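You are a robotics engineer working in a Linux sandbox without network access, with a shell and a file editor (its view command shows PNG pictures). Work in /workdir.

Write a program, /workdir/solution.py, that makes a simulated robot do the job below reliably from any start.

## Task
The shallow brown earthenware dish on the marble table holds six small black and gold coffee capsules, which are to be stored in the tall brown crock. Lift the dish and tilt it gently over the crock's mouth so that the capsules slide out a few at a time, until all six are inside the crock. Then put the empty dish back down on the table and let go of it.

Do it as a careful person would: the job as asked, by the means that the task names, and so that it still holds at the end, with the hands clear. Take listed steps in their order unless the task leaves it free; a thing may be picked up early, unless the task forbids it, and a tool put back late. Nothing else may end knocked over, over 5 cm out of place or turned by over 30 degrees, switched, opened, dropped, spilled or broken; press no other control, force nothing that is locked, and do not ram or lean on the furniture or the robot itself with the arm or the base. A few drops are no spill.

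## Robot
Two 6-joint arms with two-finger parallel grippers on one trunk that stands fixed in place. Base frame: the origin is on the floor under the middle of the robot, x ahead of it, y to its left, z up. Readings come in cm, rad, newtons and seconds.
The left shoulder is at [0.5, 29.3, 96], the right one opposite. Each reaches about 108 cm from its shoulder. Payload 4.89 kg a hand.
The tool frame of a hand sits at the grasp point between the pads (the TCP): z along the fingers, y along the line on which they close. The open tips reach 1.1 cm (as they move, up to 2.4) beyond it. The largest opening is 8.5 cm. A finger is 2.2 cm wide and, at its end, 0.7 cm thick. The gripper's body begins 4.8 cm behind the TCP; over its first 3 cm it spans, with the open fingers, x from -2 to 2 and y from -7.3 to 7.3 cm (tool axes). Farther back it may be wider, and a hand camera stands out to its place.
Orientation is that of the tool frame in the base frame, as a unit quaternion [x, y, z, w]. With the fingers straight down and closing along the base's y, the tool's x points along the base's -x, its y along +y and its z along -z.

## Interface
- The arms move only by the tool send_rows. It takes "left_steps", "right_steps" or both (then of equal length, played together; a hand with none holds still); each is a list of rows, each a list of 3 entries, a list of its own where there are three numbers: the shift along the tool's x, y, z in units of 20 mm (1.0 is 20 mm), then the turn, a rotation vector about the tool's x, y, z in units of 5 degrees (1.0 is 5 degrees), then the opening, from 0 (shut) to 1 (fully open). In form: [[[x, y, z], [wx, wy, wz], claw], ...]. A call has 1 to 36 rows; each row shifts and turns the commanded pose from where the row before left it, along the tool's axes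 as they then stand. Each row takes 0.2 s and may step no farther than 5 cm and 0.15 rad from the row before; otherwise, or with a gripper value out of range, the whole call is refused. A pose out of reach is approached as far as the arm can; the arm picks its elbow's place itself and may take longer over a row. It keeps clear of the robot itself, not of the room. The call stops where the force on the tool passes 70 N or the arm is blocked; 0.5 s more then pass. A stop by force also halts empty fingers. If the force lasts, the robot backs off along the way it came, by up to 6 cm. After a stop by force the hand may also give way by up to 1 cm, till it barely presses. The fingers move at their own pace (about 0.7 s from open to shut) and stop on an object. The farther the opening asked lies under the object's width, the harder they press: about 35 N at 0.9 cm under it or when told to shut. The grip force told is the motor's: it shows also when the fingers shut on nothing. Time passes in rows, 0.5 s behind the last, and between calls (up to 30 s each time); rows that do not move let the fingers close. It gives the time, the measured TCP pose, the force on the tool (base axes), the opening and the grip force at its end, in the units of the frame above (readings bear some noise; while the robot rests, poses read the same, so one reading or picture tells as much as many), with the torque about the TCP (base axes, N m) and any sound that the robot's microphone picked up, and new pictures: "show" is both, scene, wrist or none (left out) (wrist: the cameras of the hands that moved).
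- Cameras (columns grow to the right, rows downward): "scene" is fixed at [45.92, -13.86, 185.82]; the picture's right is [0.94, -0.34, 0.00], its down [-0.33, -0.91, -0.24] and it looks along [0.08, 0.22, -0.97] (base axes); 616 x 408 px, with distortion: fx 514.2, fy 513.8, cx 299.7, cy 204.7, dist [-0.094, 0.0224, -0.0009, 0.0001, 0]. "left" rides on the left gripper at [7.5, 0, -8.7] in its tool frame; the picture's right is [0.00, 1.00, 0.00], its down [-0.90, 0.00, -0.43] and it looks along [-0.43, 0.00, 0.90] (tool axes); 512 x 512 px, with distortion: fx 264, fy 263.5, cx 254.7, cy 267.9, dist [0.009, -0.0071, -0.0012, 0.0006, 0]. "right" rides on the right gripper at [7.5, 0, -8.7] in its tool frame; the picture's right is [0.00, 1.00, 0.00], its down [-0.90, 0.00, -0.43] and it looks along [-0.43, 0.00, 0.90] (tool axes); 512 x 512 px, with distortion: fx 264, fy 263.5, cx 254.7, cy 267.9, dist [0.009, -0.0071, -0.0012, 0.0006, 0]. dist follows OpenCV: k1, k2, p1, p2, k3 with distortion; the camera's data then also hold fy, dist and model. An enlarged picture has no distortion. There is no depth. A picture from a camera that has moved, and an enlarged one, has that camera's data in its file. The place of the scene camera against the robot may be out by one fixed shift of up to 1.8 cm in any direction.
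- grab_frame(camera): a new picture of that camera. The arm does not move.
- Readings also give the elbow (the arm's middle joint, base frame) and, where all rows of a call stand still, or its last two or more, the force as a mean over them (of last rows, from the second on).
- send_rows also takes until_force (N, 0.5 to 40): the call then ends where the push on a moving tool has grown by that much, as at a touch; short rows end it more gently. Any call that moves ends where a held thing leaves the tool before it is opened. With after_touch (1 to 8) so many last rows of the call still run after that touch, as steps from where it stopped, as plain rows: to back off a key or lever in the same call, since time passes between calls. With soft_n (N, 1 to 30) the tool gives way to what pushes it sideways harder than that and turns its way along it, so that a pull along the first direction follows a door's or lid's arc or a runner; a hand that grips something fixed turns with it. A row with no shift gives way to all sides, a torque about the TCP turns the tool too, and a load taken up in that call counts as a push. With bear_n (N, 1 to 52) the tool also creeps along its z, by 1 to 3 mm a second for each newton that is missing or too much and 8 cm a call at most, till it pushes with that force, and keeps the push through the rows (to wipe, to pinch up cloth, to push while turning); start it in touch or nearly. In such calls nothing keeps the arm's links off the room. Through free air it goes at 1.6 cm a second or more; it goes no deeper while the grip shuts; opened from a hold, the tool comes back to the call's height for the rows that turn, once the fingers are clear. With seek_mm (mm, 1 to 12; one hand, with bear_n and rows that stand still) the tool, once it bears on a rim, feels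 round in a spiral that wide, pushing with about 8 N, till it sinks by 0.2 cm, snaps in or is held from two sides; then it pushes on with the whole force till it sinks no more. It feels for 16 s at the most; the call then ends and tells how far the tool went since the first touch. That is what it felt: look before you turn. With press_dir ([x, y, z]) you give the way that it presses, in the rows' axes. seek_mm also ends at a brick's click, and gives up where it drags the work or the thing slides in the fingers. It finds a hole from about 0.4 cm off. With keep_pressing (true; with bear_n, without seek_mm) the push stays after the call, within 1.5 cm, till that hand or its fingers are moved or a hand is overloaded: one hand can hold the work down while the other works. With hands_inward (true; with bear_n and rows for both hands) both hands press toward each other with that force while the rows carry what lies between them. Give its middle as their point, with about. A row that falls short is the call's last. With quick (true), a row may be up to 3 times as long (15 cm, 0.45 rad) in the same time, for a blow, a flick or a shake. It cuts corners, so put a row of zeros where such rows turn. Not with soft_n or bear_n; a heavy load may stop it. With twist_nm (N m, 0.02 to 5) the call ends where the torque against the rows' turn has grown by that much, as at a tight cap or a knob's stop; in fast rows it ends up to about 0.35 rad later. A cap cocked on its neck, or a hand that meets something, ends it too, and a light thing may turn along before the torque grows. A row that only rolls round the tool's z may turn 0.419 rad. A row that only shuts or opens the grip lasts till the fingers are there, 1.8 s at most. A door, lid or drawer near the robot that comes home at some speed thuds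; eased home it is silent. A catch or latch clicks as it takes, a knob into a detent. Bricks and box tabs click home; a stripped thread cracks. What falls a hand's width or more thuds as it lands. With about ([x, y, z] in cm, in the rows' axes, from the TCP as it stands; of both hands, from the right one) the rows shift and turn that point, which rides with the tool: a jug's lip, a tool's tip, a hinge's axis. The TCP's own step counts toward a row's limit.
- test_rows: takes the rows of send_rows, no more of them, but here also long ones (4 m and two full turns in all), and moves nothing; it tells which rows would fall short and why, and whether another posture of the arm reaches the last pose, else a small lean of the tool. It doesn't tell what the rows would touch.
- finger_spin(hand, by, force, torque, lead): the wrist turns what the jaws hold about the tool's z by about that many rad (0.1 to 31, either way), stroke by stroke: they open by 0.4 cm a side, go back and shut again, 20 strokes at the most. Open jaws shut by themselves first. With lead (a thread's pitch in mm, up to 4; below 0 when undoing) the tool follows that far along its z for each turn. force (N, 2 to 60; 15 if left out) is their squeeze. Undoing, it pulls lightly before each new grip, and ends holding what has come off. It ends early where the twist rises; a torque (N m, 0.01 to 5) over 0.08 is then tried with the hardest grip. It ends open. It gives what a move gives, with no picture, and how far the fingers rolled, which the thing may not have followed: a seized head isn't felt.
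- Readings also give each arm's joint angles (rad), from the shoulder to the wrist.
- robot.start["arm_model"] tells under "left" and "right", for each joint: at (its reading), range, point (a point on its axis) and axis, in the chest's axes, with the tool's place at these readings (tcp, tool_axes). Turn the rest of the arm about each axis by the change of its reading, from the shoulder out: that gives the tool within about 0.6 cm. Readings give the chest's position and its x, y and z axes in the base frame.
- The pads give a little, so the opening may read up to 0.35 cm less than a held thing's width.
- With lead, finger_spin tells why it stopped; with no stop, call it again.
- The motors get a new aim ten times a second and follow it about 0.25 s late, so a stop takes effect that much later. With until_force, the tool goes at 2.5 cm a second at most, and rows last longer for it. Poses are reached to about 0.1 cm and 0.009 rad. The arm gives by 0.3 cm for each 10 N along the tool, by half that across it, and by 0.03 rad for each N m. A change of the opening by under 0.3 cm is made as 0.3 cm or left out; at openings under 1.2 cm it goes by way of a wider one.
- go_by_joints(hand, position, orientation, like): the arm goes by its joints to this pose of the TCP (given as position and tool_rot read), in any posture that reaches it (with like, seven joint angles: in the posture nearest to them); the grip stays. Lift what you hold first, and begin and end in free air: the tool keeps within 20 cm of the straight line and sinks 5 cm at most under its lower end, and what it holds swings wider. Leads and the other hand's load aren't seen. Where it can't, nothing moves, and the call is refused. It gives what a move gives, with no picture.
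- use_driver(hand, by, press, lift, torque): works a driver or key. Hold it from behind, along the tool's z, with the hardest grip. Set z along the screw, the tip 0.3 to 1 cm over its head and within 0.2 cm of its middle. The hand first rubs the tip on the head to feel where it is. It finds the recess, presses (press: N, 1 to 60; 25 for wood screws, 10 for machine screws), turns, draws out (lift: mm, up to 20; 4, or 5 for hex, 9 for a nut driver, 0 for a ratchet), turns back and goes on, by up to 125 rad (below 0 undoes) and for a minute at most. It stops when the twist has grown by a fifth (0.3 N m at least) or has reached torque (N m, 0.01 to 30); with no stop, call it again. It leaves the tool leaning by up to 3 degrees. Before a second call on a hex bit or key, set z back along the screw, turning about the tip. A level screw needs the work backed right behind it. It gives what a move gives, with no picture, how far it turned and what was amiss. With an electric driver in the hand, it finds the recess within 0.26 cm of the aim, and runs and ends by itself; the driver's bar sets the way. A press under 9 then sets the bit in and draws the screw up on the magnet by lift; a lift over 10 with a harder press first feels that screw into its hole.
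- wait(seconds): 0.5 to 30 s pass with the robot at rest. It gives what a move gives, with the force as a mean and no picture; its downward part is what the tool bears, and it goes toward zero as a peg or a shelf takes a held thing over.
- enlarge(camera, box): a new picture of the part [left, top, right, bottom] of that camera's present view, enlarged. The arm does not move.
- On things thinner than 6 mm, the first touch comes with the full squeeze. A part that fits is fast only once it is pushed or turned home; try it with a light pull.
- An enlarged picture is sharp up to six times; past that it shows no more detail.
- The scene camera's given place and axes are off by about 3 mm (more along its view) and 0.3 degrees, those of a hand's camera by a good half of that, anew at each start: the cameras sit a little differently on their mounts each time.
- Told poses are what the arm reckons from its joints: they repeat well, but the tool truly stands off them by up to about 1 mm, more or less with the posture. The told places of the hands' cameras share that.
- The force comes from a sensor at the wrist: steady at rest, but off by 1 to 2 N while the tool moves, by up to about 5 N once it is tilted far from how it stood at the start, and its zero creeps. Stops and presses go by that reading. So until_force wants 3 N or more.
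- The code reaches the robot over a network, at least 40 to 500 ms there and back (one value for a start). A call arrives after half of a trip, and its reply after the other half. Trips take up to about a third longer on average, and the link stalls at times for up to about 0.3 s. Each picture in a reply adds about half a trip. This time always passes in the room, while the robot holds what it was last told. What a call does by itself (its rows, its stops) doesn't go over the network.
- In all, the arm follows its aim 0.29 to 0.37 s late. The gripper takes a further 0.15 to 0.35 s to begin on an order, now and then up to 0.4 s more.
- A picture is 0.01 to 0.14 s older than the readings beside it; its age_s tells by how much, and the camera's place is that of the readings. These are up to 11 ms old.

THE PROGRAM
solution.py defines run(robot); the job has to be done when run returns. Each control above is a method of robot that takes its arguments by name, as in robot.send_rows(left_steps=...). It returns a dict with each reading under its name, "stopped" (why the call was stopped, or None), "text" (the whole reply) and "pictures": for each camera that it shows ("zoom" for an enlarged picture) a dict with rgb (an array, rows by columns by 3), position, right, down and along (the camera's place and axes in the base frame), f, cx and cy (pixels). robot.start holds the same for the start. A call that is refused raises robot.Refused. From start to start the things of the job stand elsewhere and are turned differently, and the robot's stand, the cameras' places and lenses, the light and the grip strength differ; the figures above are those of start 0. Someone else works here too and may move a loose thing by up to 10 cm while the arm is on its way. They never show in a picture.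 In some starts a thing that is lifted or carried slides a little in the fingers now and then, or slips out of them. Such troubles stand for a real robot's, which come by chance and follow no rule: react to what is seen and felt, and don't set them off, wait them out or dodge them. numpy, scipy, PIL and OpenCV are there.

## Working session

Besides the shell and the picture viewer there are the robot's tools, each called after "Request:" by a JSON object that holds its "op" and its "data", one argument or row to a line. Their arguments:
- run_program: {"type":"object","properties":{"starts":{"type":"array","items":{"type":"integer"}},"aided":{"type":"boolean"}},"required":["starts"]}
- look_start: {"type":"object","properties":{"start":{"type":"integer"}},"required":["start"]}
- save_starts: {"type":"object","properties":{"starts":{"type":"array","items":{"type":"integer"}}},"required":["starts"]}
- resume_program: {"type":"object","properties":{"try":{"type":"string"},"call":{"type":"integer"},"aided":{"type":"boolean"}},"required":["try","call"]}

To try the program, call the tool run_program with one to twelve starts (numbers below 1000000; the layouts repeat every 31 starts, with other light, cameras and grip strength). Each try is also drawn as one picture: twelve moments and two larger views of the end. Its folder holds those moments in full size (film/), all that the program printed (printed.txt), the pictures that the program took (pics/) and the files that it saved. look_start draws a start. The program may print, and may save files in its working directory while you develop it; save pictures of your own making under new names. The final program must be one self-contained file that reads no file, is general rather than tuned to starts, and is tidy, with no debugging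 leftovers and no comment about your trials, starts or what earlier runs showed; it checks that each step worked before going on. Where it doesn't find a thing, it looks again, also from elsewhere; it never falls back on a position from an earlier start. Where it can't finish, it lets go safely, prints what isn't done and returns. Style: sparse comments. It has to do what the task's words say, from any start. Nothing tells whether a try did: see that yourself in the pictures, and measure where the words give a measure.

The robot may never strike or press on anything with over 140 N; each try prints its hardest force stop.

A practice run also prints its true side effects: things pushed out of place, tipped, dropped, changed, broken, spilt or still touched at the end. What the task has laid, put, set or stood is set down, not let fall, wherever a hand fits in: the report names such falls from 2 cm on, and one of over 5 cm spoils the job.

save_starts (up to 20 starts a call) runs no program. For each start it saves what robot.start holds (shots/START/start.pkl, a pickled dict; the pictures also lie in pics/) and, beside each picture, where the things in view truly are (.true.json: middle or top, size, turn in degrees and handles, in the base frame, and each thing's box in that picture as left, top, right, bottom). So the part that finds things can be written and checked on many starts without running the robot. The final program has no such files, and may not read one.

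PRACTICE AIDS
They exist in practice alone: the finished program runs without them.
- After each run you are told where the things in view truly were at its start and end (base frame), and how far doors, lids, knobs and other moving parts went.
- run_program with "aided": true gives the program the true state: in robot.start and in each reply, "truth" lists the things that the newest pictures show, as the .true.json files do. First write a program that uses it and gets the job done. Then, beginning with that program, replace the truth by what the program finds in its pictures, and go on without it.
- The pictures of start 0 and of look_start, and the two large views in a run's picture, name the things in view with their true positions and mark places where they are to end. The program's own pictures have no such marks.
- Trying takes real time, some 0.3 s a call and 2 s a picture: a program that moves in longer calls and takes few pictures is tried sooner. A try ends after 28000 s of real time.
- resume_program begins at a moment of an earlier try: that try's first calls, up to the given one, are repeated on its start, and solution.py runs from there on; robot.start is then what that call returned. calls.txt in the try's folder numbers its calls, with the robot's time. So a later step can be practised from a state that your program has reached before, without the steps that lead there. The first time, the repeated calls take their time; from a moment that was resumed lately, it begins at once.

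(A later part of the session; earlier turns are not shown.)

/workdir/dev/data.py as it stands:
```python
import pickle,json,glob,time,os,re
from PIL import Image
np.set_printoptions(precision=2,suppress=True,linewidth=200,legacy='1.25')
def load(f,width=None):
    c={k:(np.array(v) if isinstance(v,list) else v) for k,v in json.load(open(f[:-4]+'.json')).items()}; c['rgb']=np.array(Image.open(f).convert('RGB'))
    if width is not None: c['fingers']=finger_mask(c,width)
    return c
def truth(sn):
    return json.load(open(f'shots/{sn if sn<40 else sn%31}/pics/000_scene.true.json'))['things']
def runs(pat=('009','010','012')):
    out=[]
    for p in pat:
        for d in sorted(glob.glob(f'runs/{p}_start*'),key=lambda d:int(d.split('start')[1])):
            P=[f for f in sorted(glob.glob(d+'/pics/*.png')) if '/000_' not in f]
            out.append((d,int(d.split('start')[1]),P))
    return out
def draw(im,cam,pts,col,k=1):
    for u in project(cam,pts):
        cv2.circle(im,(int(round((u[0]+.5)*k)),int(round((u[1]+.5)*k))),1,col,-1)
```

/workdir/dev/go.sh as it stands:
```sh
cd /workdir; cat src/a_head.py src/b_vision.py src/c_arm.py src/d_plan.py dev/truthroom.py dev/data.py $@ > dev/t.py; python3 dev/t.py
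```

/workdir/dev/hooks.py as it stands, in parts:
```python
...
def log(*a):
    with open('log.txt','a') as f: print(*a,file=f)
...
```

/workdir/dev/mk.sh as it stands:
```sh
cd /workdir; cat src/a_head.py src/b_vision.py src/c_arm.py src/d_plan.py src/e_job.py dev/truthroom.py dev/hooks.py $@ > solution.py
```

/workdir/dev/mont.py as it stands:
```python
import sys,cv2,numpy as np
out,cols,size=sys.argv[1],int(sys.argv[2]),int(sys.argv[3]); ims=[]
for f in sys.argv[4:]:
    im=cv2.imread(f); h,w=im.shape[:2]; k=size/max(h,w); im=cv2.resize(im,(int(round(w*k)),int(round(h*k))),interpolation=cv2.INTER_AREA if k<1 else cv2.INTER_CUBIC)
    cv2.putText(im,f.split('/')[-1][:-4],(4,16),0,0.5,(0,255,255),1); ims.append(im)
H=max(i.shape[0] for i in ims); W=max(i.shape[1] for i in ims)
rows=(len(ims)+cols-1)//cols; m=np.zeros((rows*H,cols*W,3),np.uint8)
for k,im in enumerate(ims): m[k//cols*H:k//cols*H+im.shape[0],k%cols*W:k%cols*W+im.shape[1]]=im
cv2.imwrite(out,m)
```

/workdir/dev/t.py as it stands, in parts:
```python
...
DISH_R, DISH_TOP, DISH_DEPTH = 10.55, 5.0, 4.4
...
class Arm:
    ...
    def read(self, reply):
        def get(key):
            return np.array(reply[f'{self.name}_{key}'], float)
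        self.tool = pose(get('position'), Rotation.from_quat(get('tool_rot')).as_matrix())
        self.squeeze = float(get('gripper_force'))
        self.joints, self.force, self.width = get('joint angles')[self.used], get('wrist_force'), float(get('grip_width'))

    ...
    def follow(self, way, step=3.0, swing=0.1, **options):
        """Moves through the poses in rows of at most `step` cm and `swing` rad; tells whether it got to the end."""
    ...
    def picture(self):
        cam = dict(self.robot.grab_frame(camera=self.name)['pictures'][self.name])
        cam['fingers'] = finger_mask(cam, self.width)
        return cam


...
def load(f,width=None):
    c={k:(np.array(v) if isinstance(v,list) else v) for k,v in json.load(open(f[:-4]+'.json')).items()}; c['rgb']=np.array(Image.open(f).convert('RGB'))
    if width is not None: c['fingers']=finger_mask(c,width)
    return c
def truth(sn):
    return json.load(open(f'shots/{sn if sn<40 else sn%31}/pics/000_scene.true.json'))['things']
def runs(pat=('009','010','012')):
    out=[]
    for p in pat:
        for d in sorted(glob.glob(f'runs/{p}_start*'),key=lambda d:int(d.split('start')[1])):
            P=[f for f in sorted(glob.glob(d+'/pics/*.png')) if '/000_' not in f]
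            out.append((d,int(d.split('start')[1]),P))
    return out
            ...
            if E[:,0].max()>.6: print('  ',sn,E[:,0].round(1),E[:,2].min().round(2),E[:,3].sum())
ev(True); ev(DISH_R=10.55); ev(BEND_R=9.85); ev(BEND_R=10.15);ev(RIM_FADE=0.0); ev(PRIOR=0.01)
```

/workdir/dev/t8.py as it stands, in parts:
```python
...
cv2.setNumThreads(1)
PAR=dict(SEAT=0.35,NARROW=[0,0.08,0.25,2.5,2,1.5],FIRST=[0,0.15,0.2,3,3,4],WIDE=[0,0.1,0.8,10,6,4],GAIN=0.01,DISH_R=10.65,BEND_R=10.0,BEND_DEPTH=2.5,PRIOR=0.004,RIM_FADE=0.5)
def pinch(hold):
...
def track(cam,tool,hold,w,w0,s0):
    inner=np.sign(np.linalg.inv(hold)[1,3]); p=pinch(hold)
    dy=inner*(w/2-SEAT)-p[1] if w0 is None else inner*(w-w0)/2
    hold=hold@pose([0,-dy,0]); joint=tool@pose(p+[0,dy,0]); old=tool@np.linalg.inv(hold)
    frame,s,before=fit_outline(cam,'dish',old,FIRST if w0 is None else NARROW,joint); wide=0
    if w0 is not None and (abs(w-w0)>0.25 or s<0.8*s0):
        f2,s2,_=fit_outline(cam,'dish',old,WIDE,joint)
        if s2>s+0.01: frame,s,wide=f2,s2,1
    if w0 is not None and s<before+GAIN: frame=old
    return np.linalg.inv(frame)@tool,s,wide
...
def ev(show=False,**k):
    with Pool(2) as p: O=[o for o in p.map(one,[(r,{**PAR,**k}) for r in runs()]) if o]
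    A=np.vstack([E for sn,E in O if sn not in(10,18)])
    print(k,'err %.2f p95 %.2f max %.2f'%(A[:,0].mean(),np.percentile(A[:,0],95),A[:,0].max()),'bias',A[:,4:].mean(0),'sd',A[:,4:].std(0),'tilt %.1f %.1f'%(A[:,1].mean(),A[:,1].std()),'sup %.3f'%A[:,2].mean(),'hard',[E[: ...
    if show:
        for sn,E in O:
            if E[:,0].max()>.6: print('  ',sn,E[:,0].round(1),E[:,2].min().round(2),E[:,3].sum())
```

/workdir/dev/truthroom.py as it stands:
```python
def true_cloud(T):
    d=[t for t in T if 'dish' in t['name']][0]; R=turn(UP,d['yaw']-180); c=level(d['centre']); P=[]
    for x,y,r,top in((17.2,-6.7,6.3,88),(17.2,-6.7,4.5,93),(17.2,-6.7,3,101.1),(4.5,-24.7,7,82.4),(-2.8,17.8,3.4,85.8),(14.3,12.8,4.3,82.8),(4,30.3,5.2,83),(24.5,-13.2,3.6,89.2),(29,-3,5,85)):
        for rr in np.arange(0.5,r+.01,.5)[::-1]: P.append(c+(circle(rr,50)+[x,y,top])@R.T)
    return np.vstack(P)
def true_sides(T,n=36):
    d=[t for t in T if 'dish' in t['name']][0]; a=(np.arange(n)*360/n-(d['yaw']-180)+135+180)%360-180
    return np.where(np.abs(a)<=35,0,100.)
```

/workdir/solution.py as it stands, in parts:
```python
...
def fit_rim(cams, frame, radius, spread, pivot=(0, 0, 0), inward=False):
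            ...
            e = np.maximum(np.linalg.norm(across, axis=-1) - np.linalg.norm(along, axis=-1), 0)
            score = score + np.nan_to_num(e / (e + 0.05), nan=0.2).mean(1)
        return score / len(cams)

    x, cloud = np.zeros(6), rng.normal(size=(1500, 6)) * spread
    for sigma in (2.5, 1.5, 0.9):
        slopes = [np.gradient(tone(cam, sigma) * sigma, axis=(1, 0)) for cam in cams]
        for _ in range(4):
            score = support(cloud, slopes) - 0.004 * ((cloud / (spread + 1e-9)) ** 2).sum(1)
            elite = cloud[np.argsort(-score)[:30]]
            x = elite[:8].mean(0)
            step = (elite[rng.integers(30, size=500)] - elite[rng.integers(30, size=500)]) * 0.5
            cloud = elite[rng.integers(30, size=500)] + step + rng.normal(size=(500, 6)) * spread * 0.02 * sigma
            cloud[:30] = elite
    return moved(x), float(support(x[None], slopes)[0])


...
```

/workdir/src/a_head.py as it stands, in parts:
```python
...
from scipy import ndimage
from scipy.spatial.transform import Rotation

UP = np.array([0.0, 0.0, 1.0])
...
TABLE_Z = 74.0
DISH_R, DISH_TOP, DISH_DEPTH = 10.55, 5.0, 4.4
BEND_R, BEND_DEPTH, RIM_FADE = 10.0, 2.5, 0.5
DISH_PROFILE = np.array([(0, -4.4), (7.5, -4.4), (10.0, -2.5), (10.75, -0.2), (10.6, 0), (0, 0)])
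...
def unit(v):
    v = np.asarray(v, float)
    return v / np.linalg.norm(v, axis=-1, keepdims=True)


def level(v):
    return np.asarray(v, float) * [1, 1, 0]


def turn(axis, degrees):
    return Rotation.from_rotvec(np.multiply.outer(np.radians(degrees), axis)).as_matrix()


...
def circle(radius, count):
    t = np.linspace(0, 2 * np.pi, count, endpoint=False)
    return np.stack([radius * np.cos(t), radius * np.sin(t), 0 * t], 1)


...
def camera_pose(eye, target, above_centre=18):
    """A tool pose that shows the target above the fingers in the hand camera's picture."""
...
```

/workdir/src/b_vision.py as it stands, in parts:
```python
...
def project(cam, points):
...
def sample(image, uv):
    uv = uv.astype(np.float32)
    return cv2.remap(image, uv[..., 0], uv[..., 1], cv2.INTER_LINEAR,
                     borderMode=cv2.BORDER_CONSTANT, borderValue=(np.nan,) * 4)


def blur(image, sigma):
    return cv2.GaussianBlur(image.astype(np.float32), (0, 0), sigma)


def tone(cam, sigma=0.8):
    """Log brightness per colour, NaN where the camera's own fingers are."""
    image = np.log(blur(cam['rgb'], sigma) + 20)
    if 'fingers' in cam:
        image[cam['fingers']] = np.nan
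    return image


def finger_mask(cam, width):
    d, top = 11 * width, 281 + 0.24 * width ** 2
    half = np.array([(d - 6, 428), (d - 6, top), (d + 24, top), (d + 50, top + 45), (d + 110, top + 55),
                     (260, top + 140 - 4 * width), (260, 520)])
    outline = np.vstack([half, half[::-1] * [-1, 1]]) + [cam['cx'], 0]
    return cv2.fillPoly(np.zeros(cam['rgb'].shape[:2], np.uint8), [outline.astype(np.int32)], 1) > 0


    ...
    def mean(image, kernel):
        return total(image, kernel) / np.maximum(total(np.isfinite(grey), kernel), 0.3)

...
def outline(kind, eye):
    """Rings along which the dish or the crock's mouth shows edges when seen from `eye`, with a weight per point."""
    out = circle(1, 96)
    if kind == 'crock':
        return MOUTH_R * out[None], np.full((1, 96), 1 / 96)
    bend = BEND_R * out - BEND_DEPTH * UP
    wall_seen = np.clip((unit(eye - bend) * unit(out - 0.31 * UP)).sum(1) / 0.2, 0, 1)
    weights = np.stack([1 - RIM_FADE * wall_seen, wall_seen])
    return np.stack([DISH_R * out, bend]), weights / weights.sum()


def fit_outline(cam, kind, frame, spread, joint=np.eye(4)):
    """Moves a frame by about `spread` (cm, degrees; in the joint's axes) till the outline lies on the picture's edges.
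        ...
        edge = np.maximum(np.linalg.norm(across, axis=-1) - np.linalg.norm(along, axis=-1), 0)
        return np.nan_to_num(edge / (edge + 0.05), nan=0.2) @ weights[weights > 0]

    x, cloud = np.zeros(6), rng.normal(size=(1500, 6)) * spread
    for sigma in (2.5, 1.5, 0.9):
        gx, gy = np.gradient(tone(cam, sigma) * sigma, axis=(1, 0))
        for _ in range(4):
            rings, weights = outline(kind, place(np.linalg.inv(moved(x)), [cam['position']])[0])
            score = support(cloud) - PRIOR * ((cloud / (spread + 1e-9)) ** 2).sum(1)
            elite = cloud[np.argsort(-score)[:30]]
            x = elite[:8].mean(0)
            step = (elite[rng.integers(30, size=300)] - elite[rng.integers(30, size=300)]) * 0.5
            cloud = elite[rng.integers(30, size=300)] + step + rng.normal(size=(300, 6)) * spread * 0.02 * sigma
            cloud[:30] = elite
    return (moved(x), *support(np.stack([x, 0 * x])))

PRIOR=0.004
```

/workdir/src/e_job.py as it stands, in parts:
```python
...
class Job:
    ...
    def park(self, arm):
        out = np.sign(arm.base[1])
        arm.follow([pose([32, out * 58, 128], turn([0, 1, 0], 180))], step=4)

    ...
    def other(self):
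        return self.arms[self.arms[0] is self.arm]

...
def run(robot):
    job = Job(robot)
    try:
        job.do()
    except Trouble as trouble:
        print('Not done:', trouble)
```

```bash
cd /workdir; python3 - <<'E'
s=open('dev/t8.py').read()
s=s.replace("frame,s,before=fit_outline(cam,'dish',old,FIRST if w0 is None else NARROW,joint); wide=0","""c=0 if w0 is None else np.clip(abs(w-w0)-0.06,0,0.4)
    frame,s,before=fit_outline(cam,'dish',old,FIRST if w0 is None else np.array(NARROW)+c*np.array(GROW),joint); wide=0""")
s=s.replace("NARROW=[0,0.08,0.25,2.5,2,1.5]","NARROW=[0,0.03,0.0,2.5,2,1.5],GROW=[0,0.2,2.5,15,8,5]").replace("RIM_FADE=0.5","RIM_FADE=0.0").replace("(abs(w-w0)>0.25 or s<0.8*s0)","(s<0.8*s0)")
open('dev/t8.py','w').write(s)
E
cat > dev/t8b.py <<'E'
ev(True); ev(DISH_R=10.72); ev(SEAT=0.25);ev(SEAT=0.45); ev(FIRST=[0,0.15,0.1,3,3,4]); ev(GAIN=0.005); ev(DISH_R=10.6)
E
time sh dev/go.sh dev/t8.py dev/t8b.py
```

```text
{} err 0.22 p95 0.44 max 0.74 bias [0.02 0.05 0.02] sd [0.15 0.14 0.14] tilt 0.1 0.6 sup 0.478 hard [0.22, 0.3]
   8 [0.3 0.4 0.5 0.5 0.3 0.5 0.5 0.4 0.6 0.5 0.5 0.4 0.5 0.5 0.7 0.7 0.7] 0.39 0.0
   10 [0.2 0.9 0.6 0.1 0.2 0.1 0.1 0.1 0.1 0.1 0.1 0.1 0.1 0.1 0.4 0.3 0.3] 0.36 0.0
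   18 [0.2 0.2 0.2 0.1 0.4 0.8 0.4 0.3 0.4 0.3 0.2 0.3 0.2 0.2] 0.31 1.0
{'DISH_R': 10.72} err 0.25 p95 0.48 max 0.67 bias [-0.02  0.05  0.05] sd [0.17 0.15 0.16] tilt 0.1 0.6 sup 0.468 hard [0.27, 0.32]
{'SEAT': 0.25} err 0.24 p95 0.45 max 0.98 bias [0.02 0.06 0.04] sd [0.15 0.15 0.16] tilt 0.1 0.6 sup 0.478 hard [0.29, 0.32]
{'SEAT': 0.45} err 0.23 p95 0.62 max 0.79 bias [0.02 0.05 0.02] sd [0.17 0.15 0.16] tilt 0.1 0.6 sup 0.476 hard [0.46, 0.98]
{'FIRST': [0, 0.15, 0.1, 3, 3, 4]} err 0.23 p95 0.46 max 0.96 bias [0.02 0.06 0.04] sd [0.15 0.15 0.14] tilt 0.1 0.6 sup 0.478 hard [0.23, 0.3]
{'GAIN': 0.005} err 0.23 p95 0.44 max 0.96 bias [0.02 0.04 0.01] sd [0.15 0.14 0.15] tilt 0.1 0.6 sup 0.478 hard [0.22, 0.31]
{'DISH_R': 10.6} err 0.25 p95 0.48 max 0.70 bias [0.06 0.05 0.02] sd [0.16 0.16 0.14] tilt 0.1 0.6 sup 0.477 hard [1.85, 0.35]
real	4m14.447s
user	7m4.625s
sys	0m55.427s
```

```bash
cd /workdir; sed -i 's/^DISH_R, DISH_TOP, DISH_DEPTH = 10.55/DISH_R, DISH_TOP, DISH_DEPTH = 10.65/; s/^BEND_R, BEND_DEPTH, RIM_FADE = 10.0, 2.5, 0.5/BEND_R, BEND_DEPTH = 10.0, 2.5/' src/a_head.py
python3 - <<'E'
s=open('src/b_vision.py').read()
s=s.replace("np.stack([1 - RIM_FADE * wall_seen, wall_seen])","np.stack([np.ones(96), wall_seen])").replace("PRIOR * ((cloud","0.004 * ((cloud").replace("\nPRIOR=0.004\n","")
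s+='''

def standing_things(views):
    """Points of whatever stands above the table, matched between three views by sweeping level planes."""
    def detail(cam):
        image = tone(dict(rgb=cam['rgb']), 0.7)
        image -= blur(image, 4)
        image[cam['fingers']] = np.nan
        return image

    first, images = views[0], [detail(cam) for cam in views]
    base = images[0][:RAYS_ROWS]
    pixels = np.stack(np.meshgrid(np.arange(base.shape[1]), np.arange(RAYS_ROWS)), -1).astype(np.float32)
    lens = np.array([[first['f'], 0, first['cx']], [0, first['fy'], first['cy']], [0, 0, 1]])
    xy = cv2.undistortPoints(pixels.reshape(-1, 1, 2), lens, np.array(first['dist'], float)).reshape(pixels.shape)
    rays = xy[..., :1] * first['right'] + xy[..., 1:] * first['down'] + first['along']
    rays /= np.maximum(-rays[..., 2:], 0.2)
    above = first['position'][2] - TABLE_Z
    drops = 1 / np.linspace(1 / (above + 80), 1 / (above - 31), 90)
    texture, costs = blur((base * base).sum(-1), 2.5), []
    for drop in drops:
        others = [sample(image, project(cam, first['position'] + rays * drop)) for cam, image in zip(views[1:], images[1:])]
        misfits = [blur(((base - o) ** 2).sum(-1), 2.5) / (texture + blur((o * o).sum(-1), 2.5) + 0.002) for o in others]
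        costs.append(np.nan_to_num(np.maximum(*misfits), nan=1))
    costs = np.array(costs)
    best, drop = costs.min(0), drops[costs.argmin(0)]
    sure = (drop < above - 2.5) & (best < 0.3) & (costs[drops > above - 1.5].min(0) > best + 0.2) & (texture > 0.003)
    return (first['position'] + rays * drop[..., None])[sure]

RAYS_ROWS = 380
'''
open('src/b_vision.py','w').write(s)
E
cat > dev/t10.py <<'E'
from multiprocessing import Pool
cv2.setNumThreads(1)
def triple(a):
    d,sn,P=a
    if P is None:
        V=pickle.load(open(d+'/pics.pkl','rb'))[0]
        for c in V: c['fingers']=finger_mask(c,8.5)
    else: V=[load(f,8.5) for f in P[:3]]
    t=time.time(); pts=standing_things(V[::-1]); return sn,pts,time.time()-t
with Pool(2) as p: O=p.map(triple,runs()+[(f'runs/008_start{s}',s,None) for s in(13,29)])
pickle.dump(O,open('dev/clouds.pkl','wb')); print(np.mean([o[2] for o in O]))
E
cat > dev/t11.py <<'E'
O=pickle.load(open('dev/clouds.pkl','rb')); ims=[]
def show(sn,pts):
    T=truth(sn); d=T[0]; R=turn(UP,d['yaw']-180); c=level(d['centre']); q=(pts-c)@R; k=3.2; im=np.full((320,320,3),30,np.uint8)
    uv=lambda p:(int(160-p[1]*k),int(160-p[0]*k))
    for p in q[np.argsort(q[:,2])]:
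        cv2.circle(im,uv(p),0,[int(v) for v in cv2.applyColorMap(np.uint8([[np.clip((p[2]-74)/31*255,0,255)]]),cv2.COLORMAP_JET)[0,0]],-1)
    for x,y,r in((0,0,10.7),(-21.1,14.7,9),(17.2,-6.7,6.3),(4.5,-24.7,7),(-2.8,17.8,3.4),(14.3,12.8,4.3),(4,30.3,5.2),(24.5,-13.2,3.6),(29,-3,5)): cv2.circle(im,uv((x,y)),int(r*k),(160,160,160),1)
    cv2.putText(im,str(sn),(4,16),0,.5,(255,255,255)); return im
def sheet(ims):
    while len(ims)%5: ims.append(ims[0]*0)
    cv2.imwrite('dev/a.png',np.vstack([np.hstack(ims[i:i+5]) for i in range(0,len(ims),5)]))
if __name__=='__main__' and 'NOSHOW' not in globals(): sheet([show(sn,p) for sn,p,_ in O[:23]+O[-2:]])
E
sh dev/go.sh dev/t10.py dev/t11.py
```

```text
Still running in the background as job /tmp/bash_jobs.1000/e950d949cf19 (pid 3452).
```

View /workdir/dev/a.png

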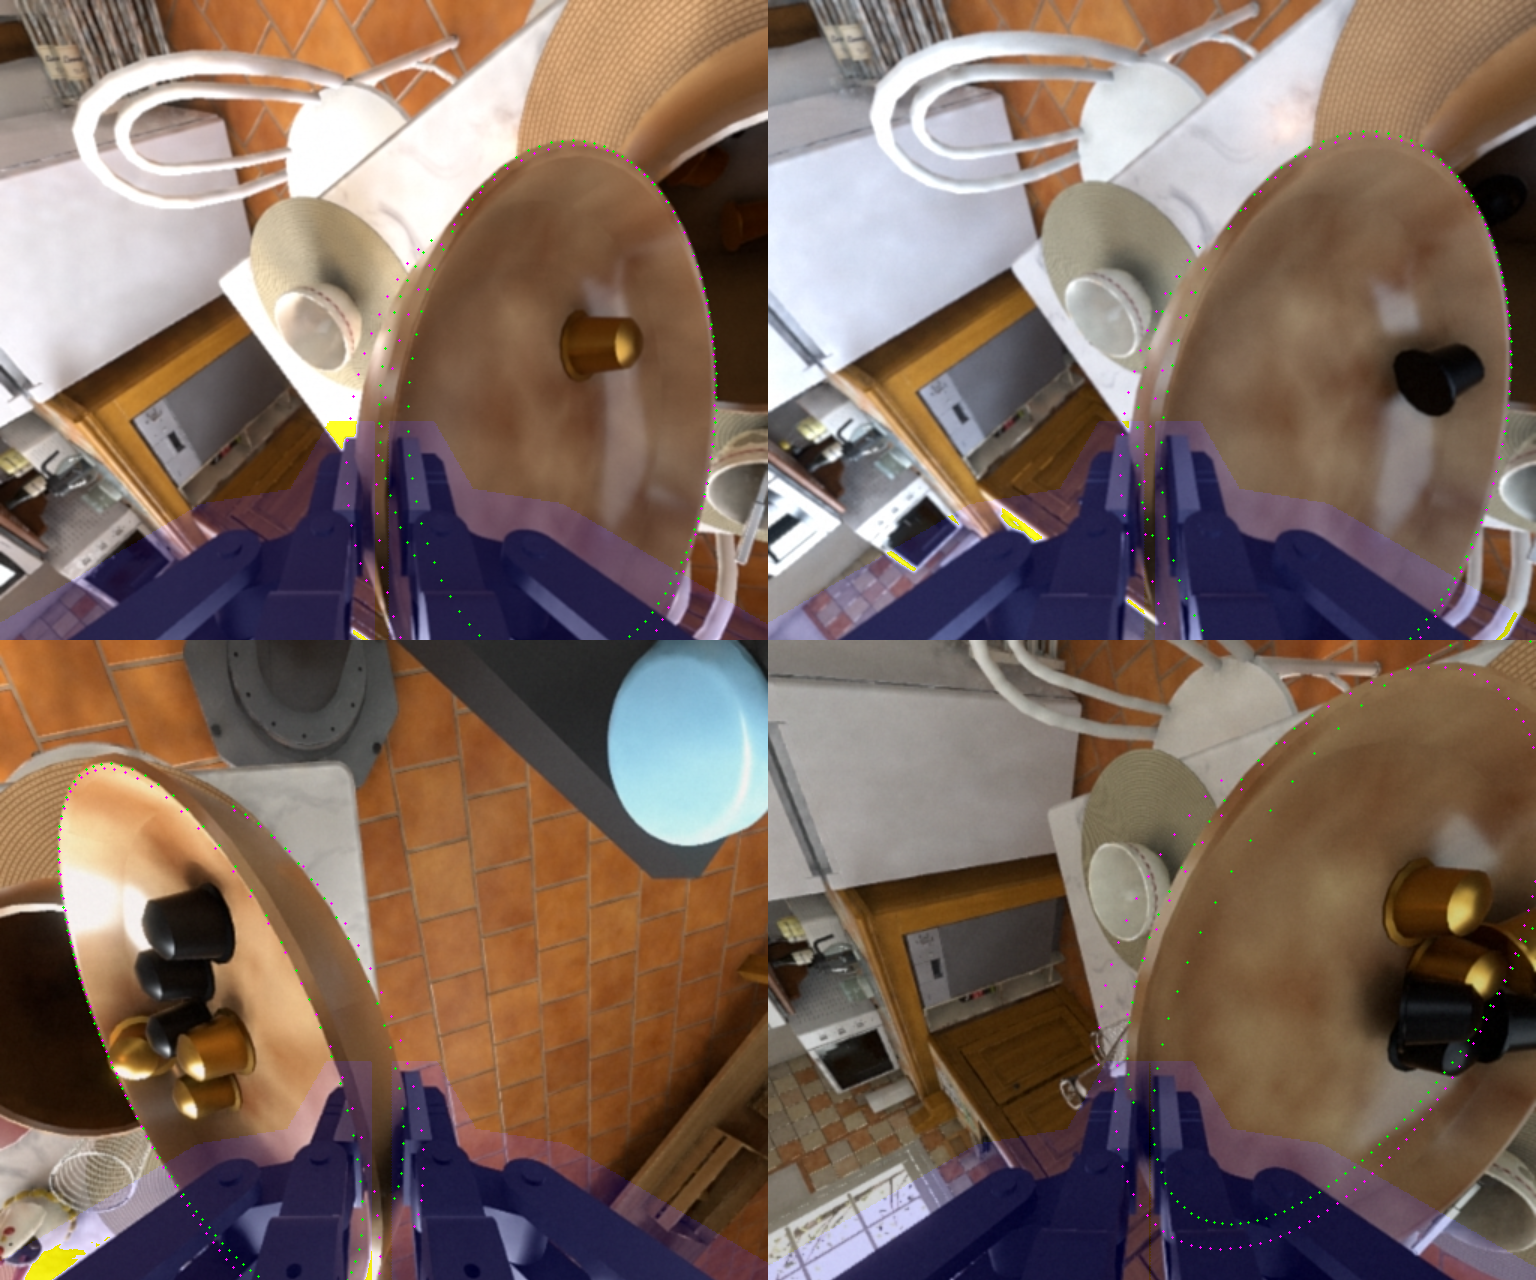

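```bash
cd /workdir; J=/tmp/bash_jobs.1000/e950d949cf19; cat $J/stderr | tail; top -bn1 | head -12 | tail -6; kill -- -$(cat $J/pid); cat > dev/t12.py <<'E'
import cProfile,pstats
d,sn,P=runs()[0]; V=[load(f,8.5) for f in P[:3]]
cProfile.run('standing_things(V[::-1])','/tmp/p'); pstats.Stats('/tmp/p').sort_stats('tottime').print_stats(5)
E
timeout 200 sh dev/go.sh dev/t12.py | tail -12 | cut -c1-150
```

```text
  PID USER      PR  NI    VIRT    RES    SHR S  %CPU  %MEM     TIME+ COMMAND
 3460 agent     20   0  605600 119752  47736 R  94.1   2.9   8:51.32 python3.13
    1 root      10 -10   65408  13576  10072 S   0.0   0.3   0:37.97 process_a+
    2 root      20   0       0      0      0 S   0.0   0.0   0:00.00 kthreadd
    3 root      20   0       0      0      0 S   0.0   0.0   0:00.00 pool_work+
    4 root       0 -20       0      0      0 I   0.0   0.0   0:00.00 kworker/R+

   Ordered by: internal time
   List reduced from 68 to 5 due to restriction <5>

   ncalls  tottime  percall  cumtime  percall filename:lineno(function)
      180    1.325    0.007    1.706    0.009 /workdir/dev/t.py:123(project)
      363    1.150    0.003    1.150    0.003 {method 'reduce' of 'numpy.ufunc' objects}
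        1    0.627    0.627    4.502    4.502 /workdir/dev/t.py:251(standing_things)
      180    0.337    0.002    0.337    0.002 {remap}
      367    0.263    0.001    0.263    0.001 {GaussianBlur}
```

```bash
cd /workdir; sed -i 's/^with Pool(2) as p: O=p.map(triple,\(.*\))$/import faulthandler; faulthandler.dump_traceback_later(200,exit=True)\nO=[]\nfor a in \1: O.append(triple(a)); print(O[-1][0],round(O[-1][2],1),end="; ",flush=True)/' dev/t10.py; sh dev/go.sh dev/t10.py dev/t11.py 2>&1 | tail -12
```

```text
0 4.9; 3 4.0; 1 3.8; 2 3.8; 4 3.5; 5 3.6; 6 3.3; 7 2.9; 8 3.5; 9 3.8; 10 3.4; 11 3.6; 14 3.5; 15 3.4; 17 3.7; 18 3.3; 19 3.2; 20 3.4; 21 3.4; 22 3.6; 23 3.9; 24 3.8; 26 3.3; 27 3.2; 13 3.3; 29 3.3; Timeout (0:03:20)!
Thread 0x00007f7ae64c2780 (most recent call first):
  File "/workdir/dev/t.py", line 539 in show
  File "/workdir/dev/t.py", line 545 in <module>
```

```bash
cd /workdir; python3 - <<'E'
s=open('dev/t11.py').read()
a=s.index("    for p in q[np.argsort"); b=s.index("    for x,y,r in")
s=s[:a]+"""    q=q[np.argsort(q[:,2])]; q=q[(np.abs(q[:,:2])<49).all(1)]; lut=cv2.applyColorMap(np.arange(256,dtype=np.uint8)[None],cv2.COLORMAP_JET)[0]
    im[(160-q[:,0]*k).astype(int),(160-q[:,1]*k).astype(int)]=lut[np.clip((q[:,2]-74)/31*255,0,255).astype(int)]
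"""+s[b:]
open('dev/t11.py','w').write(s)
E
timeout 100 sh dev/go.sh dev/t11.py
```

```text
(no output)
```

View /workdir/dev/a.png

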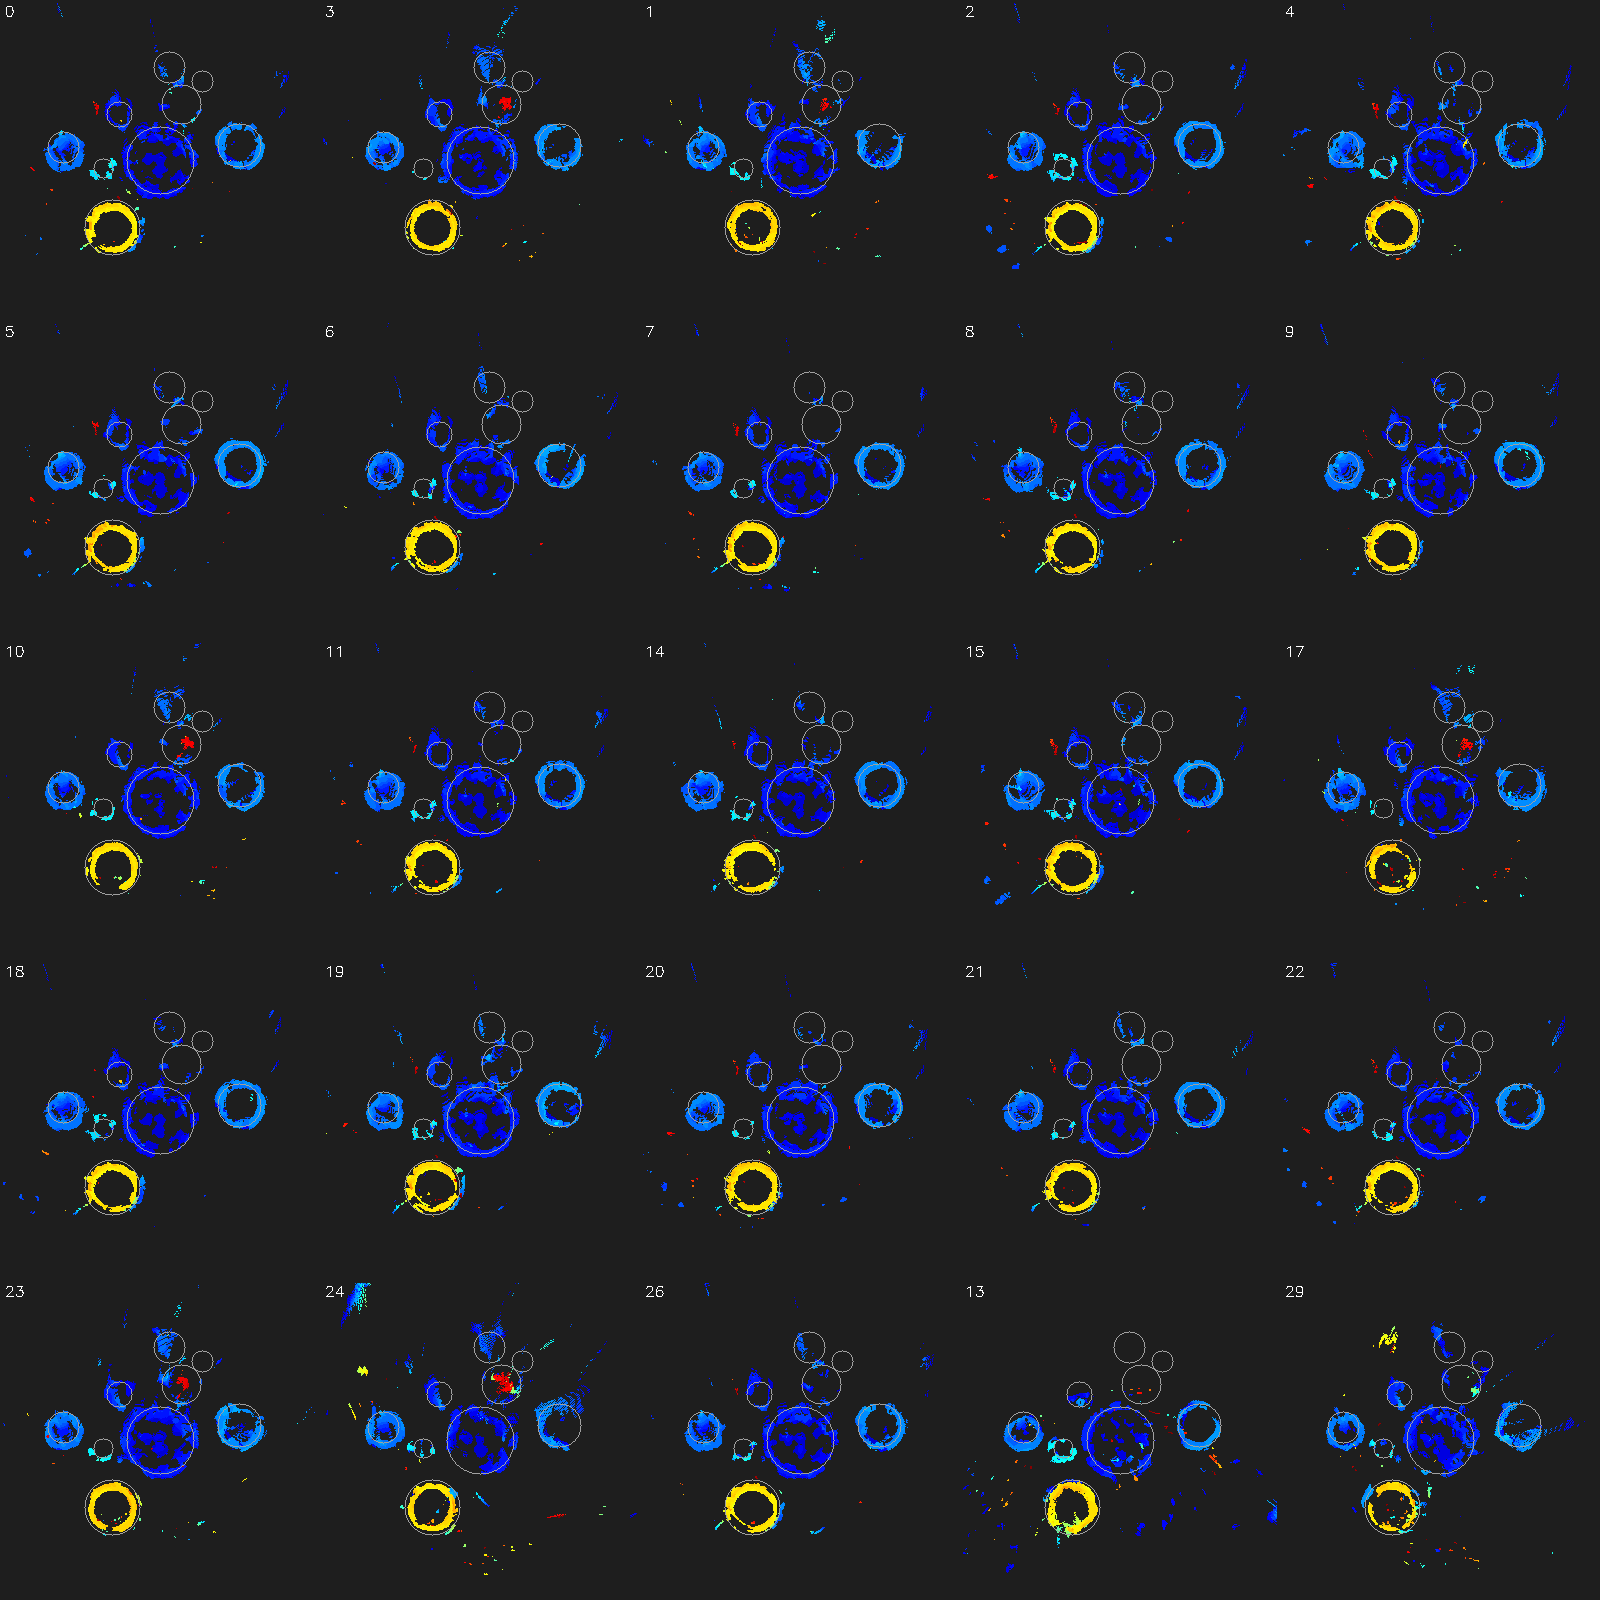

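```bash
cd /workdir; python3 - <<'E'
s=open('src/b_vision.py').read()
s=s.replace("""    return (first['position'] + rays * drop[..., None])[sure]

RAYS_ROWS = 380
""","""    sights = (rays * drop[..., None])[sure]
    areas = (sights @ first['along'] / first['f']) ** 2
    cloud = cKDTree(first['position'] + sights)
    patch = np.array([areas[near].sum() for near in cloud.query_ball_point(cloud.data[::3], 2.0)])
    return np.column_stack([cloud.data[::3], patch])

RAYS_ROWS = 380
""")
open('src/b_vision.py','w').write(s)
s=open('src/a_head.py').read()
s=s.replace("from scipy.spatial.transform","from scipy.spatial import cKDTree\nfrom scipy.spatial.transform")
open('src/a_head.py','w').write(s)
E
cat > dev/e3.py <<'E'

def do(self):
    T=self.robot.start['truth']; self.centre=level(T[0]['centre'])+79*UP; self.mouth=level(T[1]['centre'])+94.3*UP
    middle=(self.centre+self.mouth)/2
    arm=self.arm=min(self.arms,key=lambda a:np.linalg.norm(a.base-middle)); self.park(self.other())
    ahead=unit(unit(level(self.centre-arm.base))+[1,0,0]); aside=np.cross(UP,ahead)*np.sign(arm.base[1])
    def over(target,back,height):
        eye=level(target-back*ahead)+height*UP
        return eye-ahead*max(0,np.linalg.norm(level(eye-arm.base))-68)
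    eye=over(self.centre,24,133)
    for off in(-4*ahead+7*aside,-4*ahead-7*aside,6*ahead):
        log(arm.follow([camera_pose(eye+off,self.centre,14)],step=4)); arm.picture()
    log(arm.follow([camera_pose(over(self.mouth,4,128),self.mouth,14)],step=4)); arm.picture()
Job.do=do
E
sh dev/mk.sh dev/e3.py
```

```text
(no output)
```

Request:
{"op": "run_program", "data": {
  "starts": [13,44,29,16,18],
  "aided": true
}}

```text
start 13: the program ran to its end; ended at 14 s after 9 calls; force stops 0; side effects: none; picture: runs/014_start13/film.png
truly, at the start (base frame, cm): earthenware dish middle [76.8, 6.8, 76.9], turned 0.0 degrees; salting crock middle [97.9, -7.9, 84.3], turned 0.0 degrees; coffee capsule middle [71.8, 9.3, 76.5], turned -79.0 degrees; coffee capsule middle [75.2, 11.8, 76.5], turned -51.0 degrees; coffee capsule middle [71.2, 5.2, 76.5], turned -3.0 degrees; coffee capsule middle [80.8, 6.8, 76.5], turned 0.0 degrees; coffee capsule middle [76.8, 2.8, 76.5], turned 0.0 degrees; coffee capsule middle [76.8, 6.8, 76.5], turned 0.0 degrees
truly, at the end (base frame, cm): earthenware dish middle [76.8, 6.8, 76.9], turned 0.0 degrees; salting crock middle [97.9, -7.9, 84.3], turned 0.0 degrees; coffee capsule middle [71.8, 9.3, 76.5], turned -79.0 degrees; coffee capsule middle [75.2, 11.8, 76.5], turned -51.0 degrees; coffee capsule middle [71.2, 5.2, 76.5], turned -3.0 degrees; coffee capsule middle [80.8, 6.8, 76.5], turned 0.0 degrees; coffee capsule middle [76.8, 2.8, 76.5], turned 0.0 degrees; coffee capsule middle [76.8, 6.8, 76.5], turned 0.0 degrees

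start 44: the program ran to its end; ended at 14 s after 9 calls; force stops 0; side effects: none; picture: runs/014_start44/film.png
truly, at the start (base frame, cm): earthenware dish middle [76.8, 6.8, 76.9], turned 0.0 degrees; salting crock middle [97.9, -7.9, 84.3], turned 0.0 degrees; coffee capsule middle [71.8, 9.3, 76.5], turned -79.0 degrees; coffee capsule middle [75.2, 11.8, 76.5], turned -51.0 degrees; coffee capsule middle [71.2, 5.2, 76.5], turned -3.0 degrees; coffee capsule middle [80.8, 6.8, 76.5], turned 0.0 degrees; coffee capsule middle [76.8, 2.8, 76.5], turned 0.0 degrees; coffee capsule middle [76.8, 6.8, 76.5], turned 0.0 degrees
truly, at the end (base frame, cm): earthenware dish middle [76.8, 6.8, 76.9], turned 0.0 degrees; salting crock middle [97.9, -7.9, 84.3], turned 0.0 degrees; coffee capsule middle [71.8, 9.3, 76.5], turned -79.0 degrees; coffee capsule middle [75.2, 11.8, 76.5], turned -51.0 degrees; coffee capsule middle [71.2, 5.2, 76.5], turned -3.0 degrees; coffee capsule middle [80.8, 6.8, 76.5], turned 0.0 degrees; coffee capsule middle [76.8, 2.8, 76.5], turned 0.0 degrees; coffee capsule middle [76.8, 6.8, 76.5], turned 0.0 degrees

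start 29: the program ran to its end; ended at 13 s after 9 calls; force stops 0; side effects: none; picture: runs/014_start29/film.png
truly, at the start (base frame, cm): earthenware dish middle [96.9, 2.5, 76.9], turned -135.0 degrees; salting crock middle [71.6, -2.0, 84.3], turned -135.0 degrees; coffee capsule middle [102.2, 4.3, 76.5], turned 146.0 degrees; coffee capsule middle [101.6, 0.1, 76.5], turned 174.0 degrees; coffee capsule middle [99.8, 7.6, 76.5], turned -138.0 degrees; coffee capsule middle [94.1, -0.3, 76.5], turned -135.0 degrees; coffee capsule middle [94.1, 5.3, 76.5], turned -135.0 degrees; coffee capsule middle [96.9, 2.5, 76.5], turned -135.0 degrees
truly, at the end (base frame, cm): earthenware dish middle [96.9, 2.5, 76.9], turned -135.0 degrees; salting crock middle [71.6, -2.0, 84.3], turned -135.0 degrees; coffee capsule middle [102.2, 4.3, 76.5], turned 146.0 degrees; coffee capsule middle [101.6, 0.1, 76.5], turned 174.0 degrees; coffee capsule middle [99.8, 7.6, 76.5], turned -138.0 degrees; coffee capsule middle [94.1, -0.3, 76.5], turned -135.0 degrees; coffee capsule middle [94.1, 5.3, 76.5], turned -135.0 degrees; coffee capsule middle [96.9, 2.5, 76.5], turned -135.0 degrees

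start 16: the program ran to its end; ended at 11 s after 9 calls; force stops 0; side effects: none; picture: runs/014_start16/film.png
truly, at the start (base frame, cm): earthenware dish middle [65.8, -6.8, 76.9], turned 180.0 degrees; salting crock middle [44.7, 7.9, 84.3], turned 180.0 degrees; coffee capsule middle [70.8, -9.3, 76.5], turned 101.0 degrees; coffee capsule middle [67.4, -11.8, 76.5], turned 129.0 degrees; coffee capsule middle [71.4, -5.2, 76.5], turned 177.0 degrees; coffee capsule middle [61.8, -6.8, 76.5], turned 180.0 degrees; coffee capsule middle [65.8, -2.8, 76.5], turned 180.0 degrees; coffee capsule middle [65.8, -6.8, 76.5], turned 180.0 degrees
truly, at the end (base frame, cm): earthenware dish middle [65.8, -6.8, 76.9], turned 180.0 degrees; salting crock middle [44.7, 7.9, 84.3], turned 180.0 degrees; coffee capsule middle [70.8, -9.3, 76.5], turned 101.0 degrees; coffee capsule middle [67.4, -11.8, 76.5], turned 129.0 degrees; coffee capsule middle [71.4, -5.2, 76.5], turned 177.0 degrees; coffee capsule middle [61.8, -6.8, 76.5], turned 180.0 degrees; coffee capsule middle [65.8, -2.8, 76.5], turned 180.0 degrees; coffee capsule middle [65.8, -6.8, 76.5], turned 180.0 degrees; ribbed glass middle [63.0, 11.0, 80.0], turned 180.0 degrees; woven place mat middle [43.3, 6.5, 74.2], turned -131.0 degrees

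start 18: the program ran to its end; ended at 14 s after 9 calls; force stops 0; side effects: none; picture: runs/014_start18/film.png
truly, at the start (base frame, cm): earthenware dish middle [66.9, -6.8, 76.9], turned 180.0 degrees; salting crock middle [45.8, 7.9, 84.3], turned 180.0 degrees; coffee capsule middle [71.9, -9.3, 76.5], turned 101.0 degrees; coffee capsule middle [68.5, -11.8, 76.5], turned 129.0 degrees; coffee capsule middle [72.5, -5.2, 76.5], turned 177.0 degrees; coffee capsule middle [62.9, -6.8, 76.5], turned 180.0 degrees; coffee capsule middle [66.9, -2.8, 76.5], turned 180.0 degrees; coffee capsule middle [66.9, -6.8, 76.5], turned 180.0 degrees
truly, at the end (base frame, cm): earthenware dish middle [66.9, -6.8, 76.9], turned 180.0 degrees; salting crock middle [45.8, 7.9, 84.3], turned 180.0 degrees; coffee capsule middle [71.9, -9.3, 76.5], turned 101.0 degrees; coffee capsule middle [68.5, -11.8, 76.5], turned 129.0 degrees; coffee capsule middle [72.5, -5.2, 76.5], turned 177.0 degrees; coffee capsule middle [62.9, -6.8, 76.5], turned 180.0 degrees; coffee capsule middle [66.9, -2.8, 76.5], turned 180.0 degrees; coffee capsule middle [66.9, -6.8, 76.5], turned 180.0 degrees; ribbed glass middle [64.1, 11.0, 80.0], turned 180.0 degrees; woven place mat middle [44.4, 6.5, 74.2], turned -131.0 degrees
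```

```bash
cd /workdir; cat runs/014*/log.txt | tr '\n' ' '; python3 dev/mont.py dev/b.png 4 380 $(ls runs/014_start13/pics/*.png | grep -v 000_)
cat > dev/t10.py <<'E'
from multiprocessing import Pool
cv2.setNumThreads(1)
def triple(a):
    d,sn,P=a; V=[load(f,8.5) for f in P[:3]]
    t=time.time(); pts=standing_things(V[::-1]); return sn,pts,time.time()-t
with Pool(2) as p: O=p.map(triple,runs(('014','009','010','012')))
pickle.dump(O,open('dev/clouds.pkl','wb')); print(np.mean([o[2] for o in O]))
NOSHOW=1
E
cat > dev/t13.py <<'E'
sheet([show(sn,p[p[:,3]>th,:3]) for th in(0,2,3.5) for sn,p,_ in O[:5]])
cv2.imwrite('dev/a.png',np.vstack([cv2.resize(cv2.imread('dev/b.png'),(1600,400)),cv2.imread('dev/a.png')]))
E
timeout 300 sh dev/go.sh dev/t10.py dev/t11.py dev/t13.py
```

```text
True True True True True True True True True True True True True True False True True True True True 3.7690775476653
```

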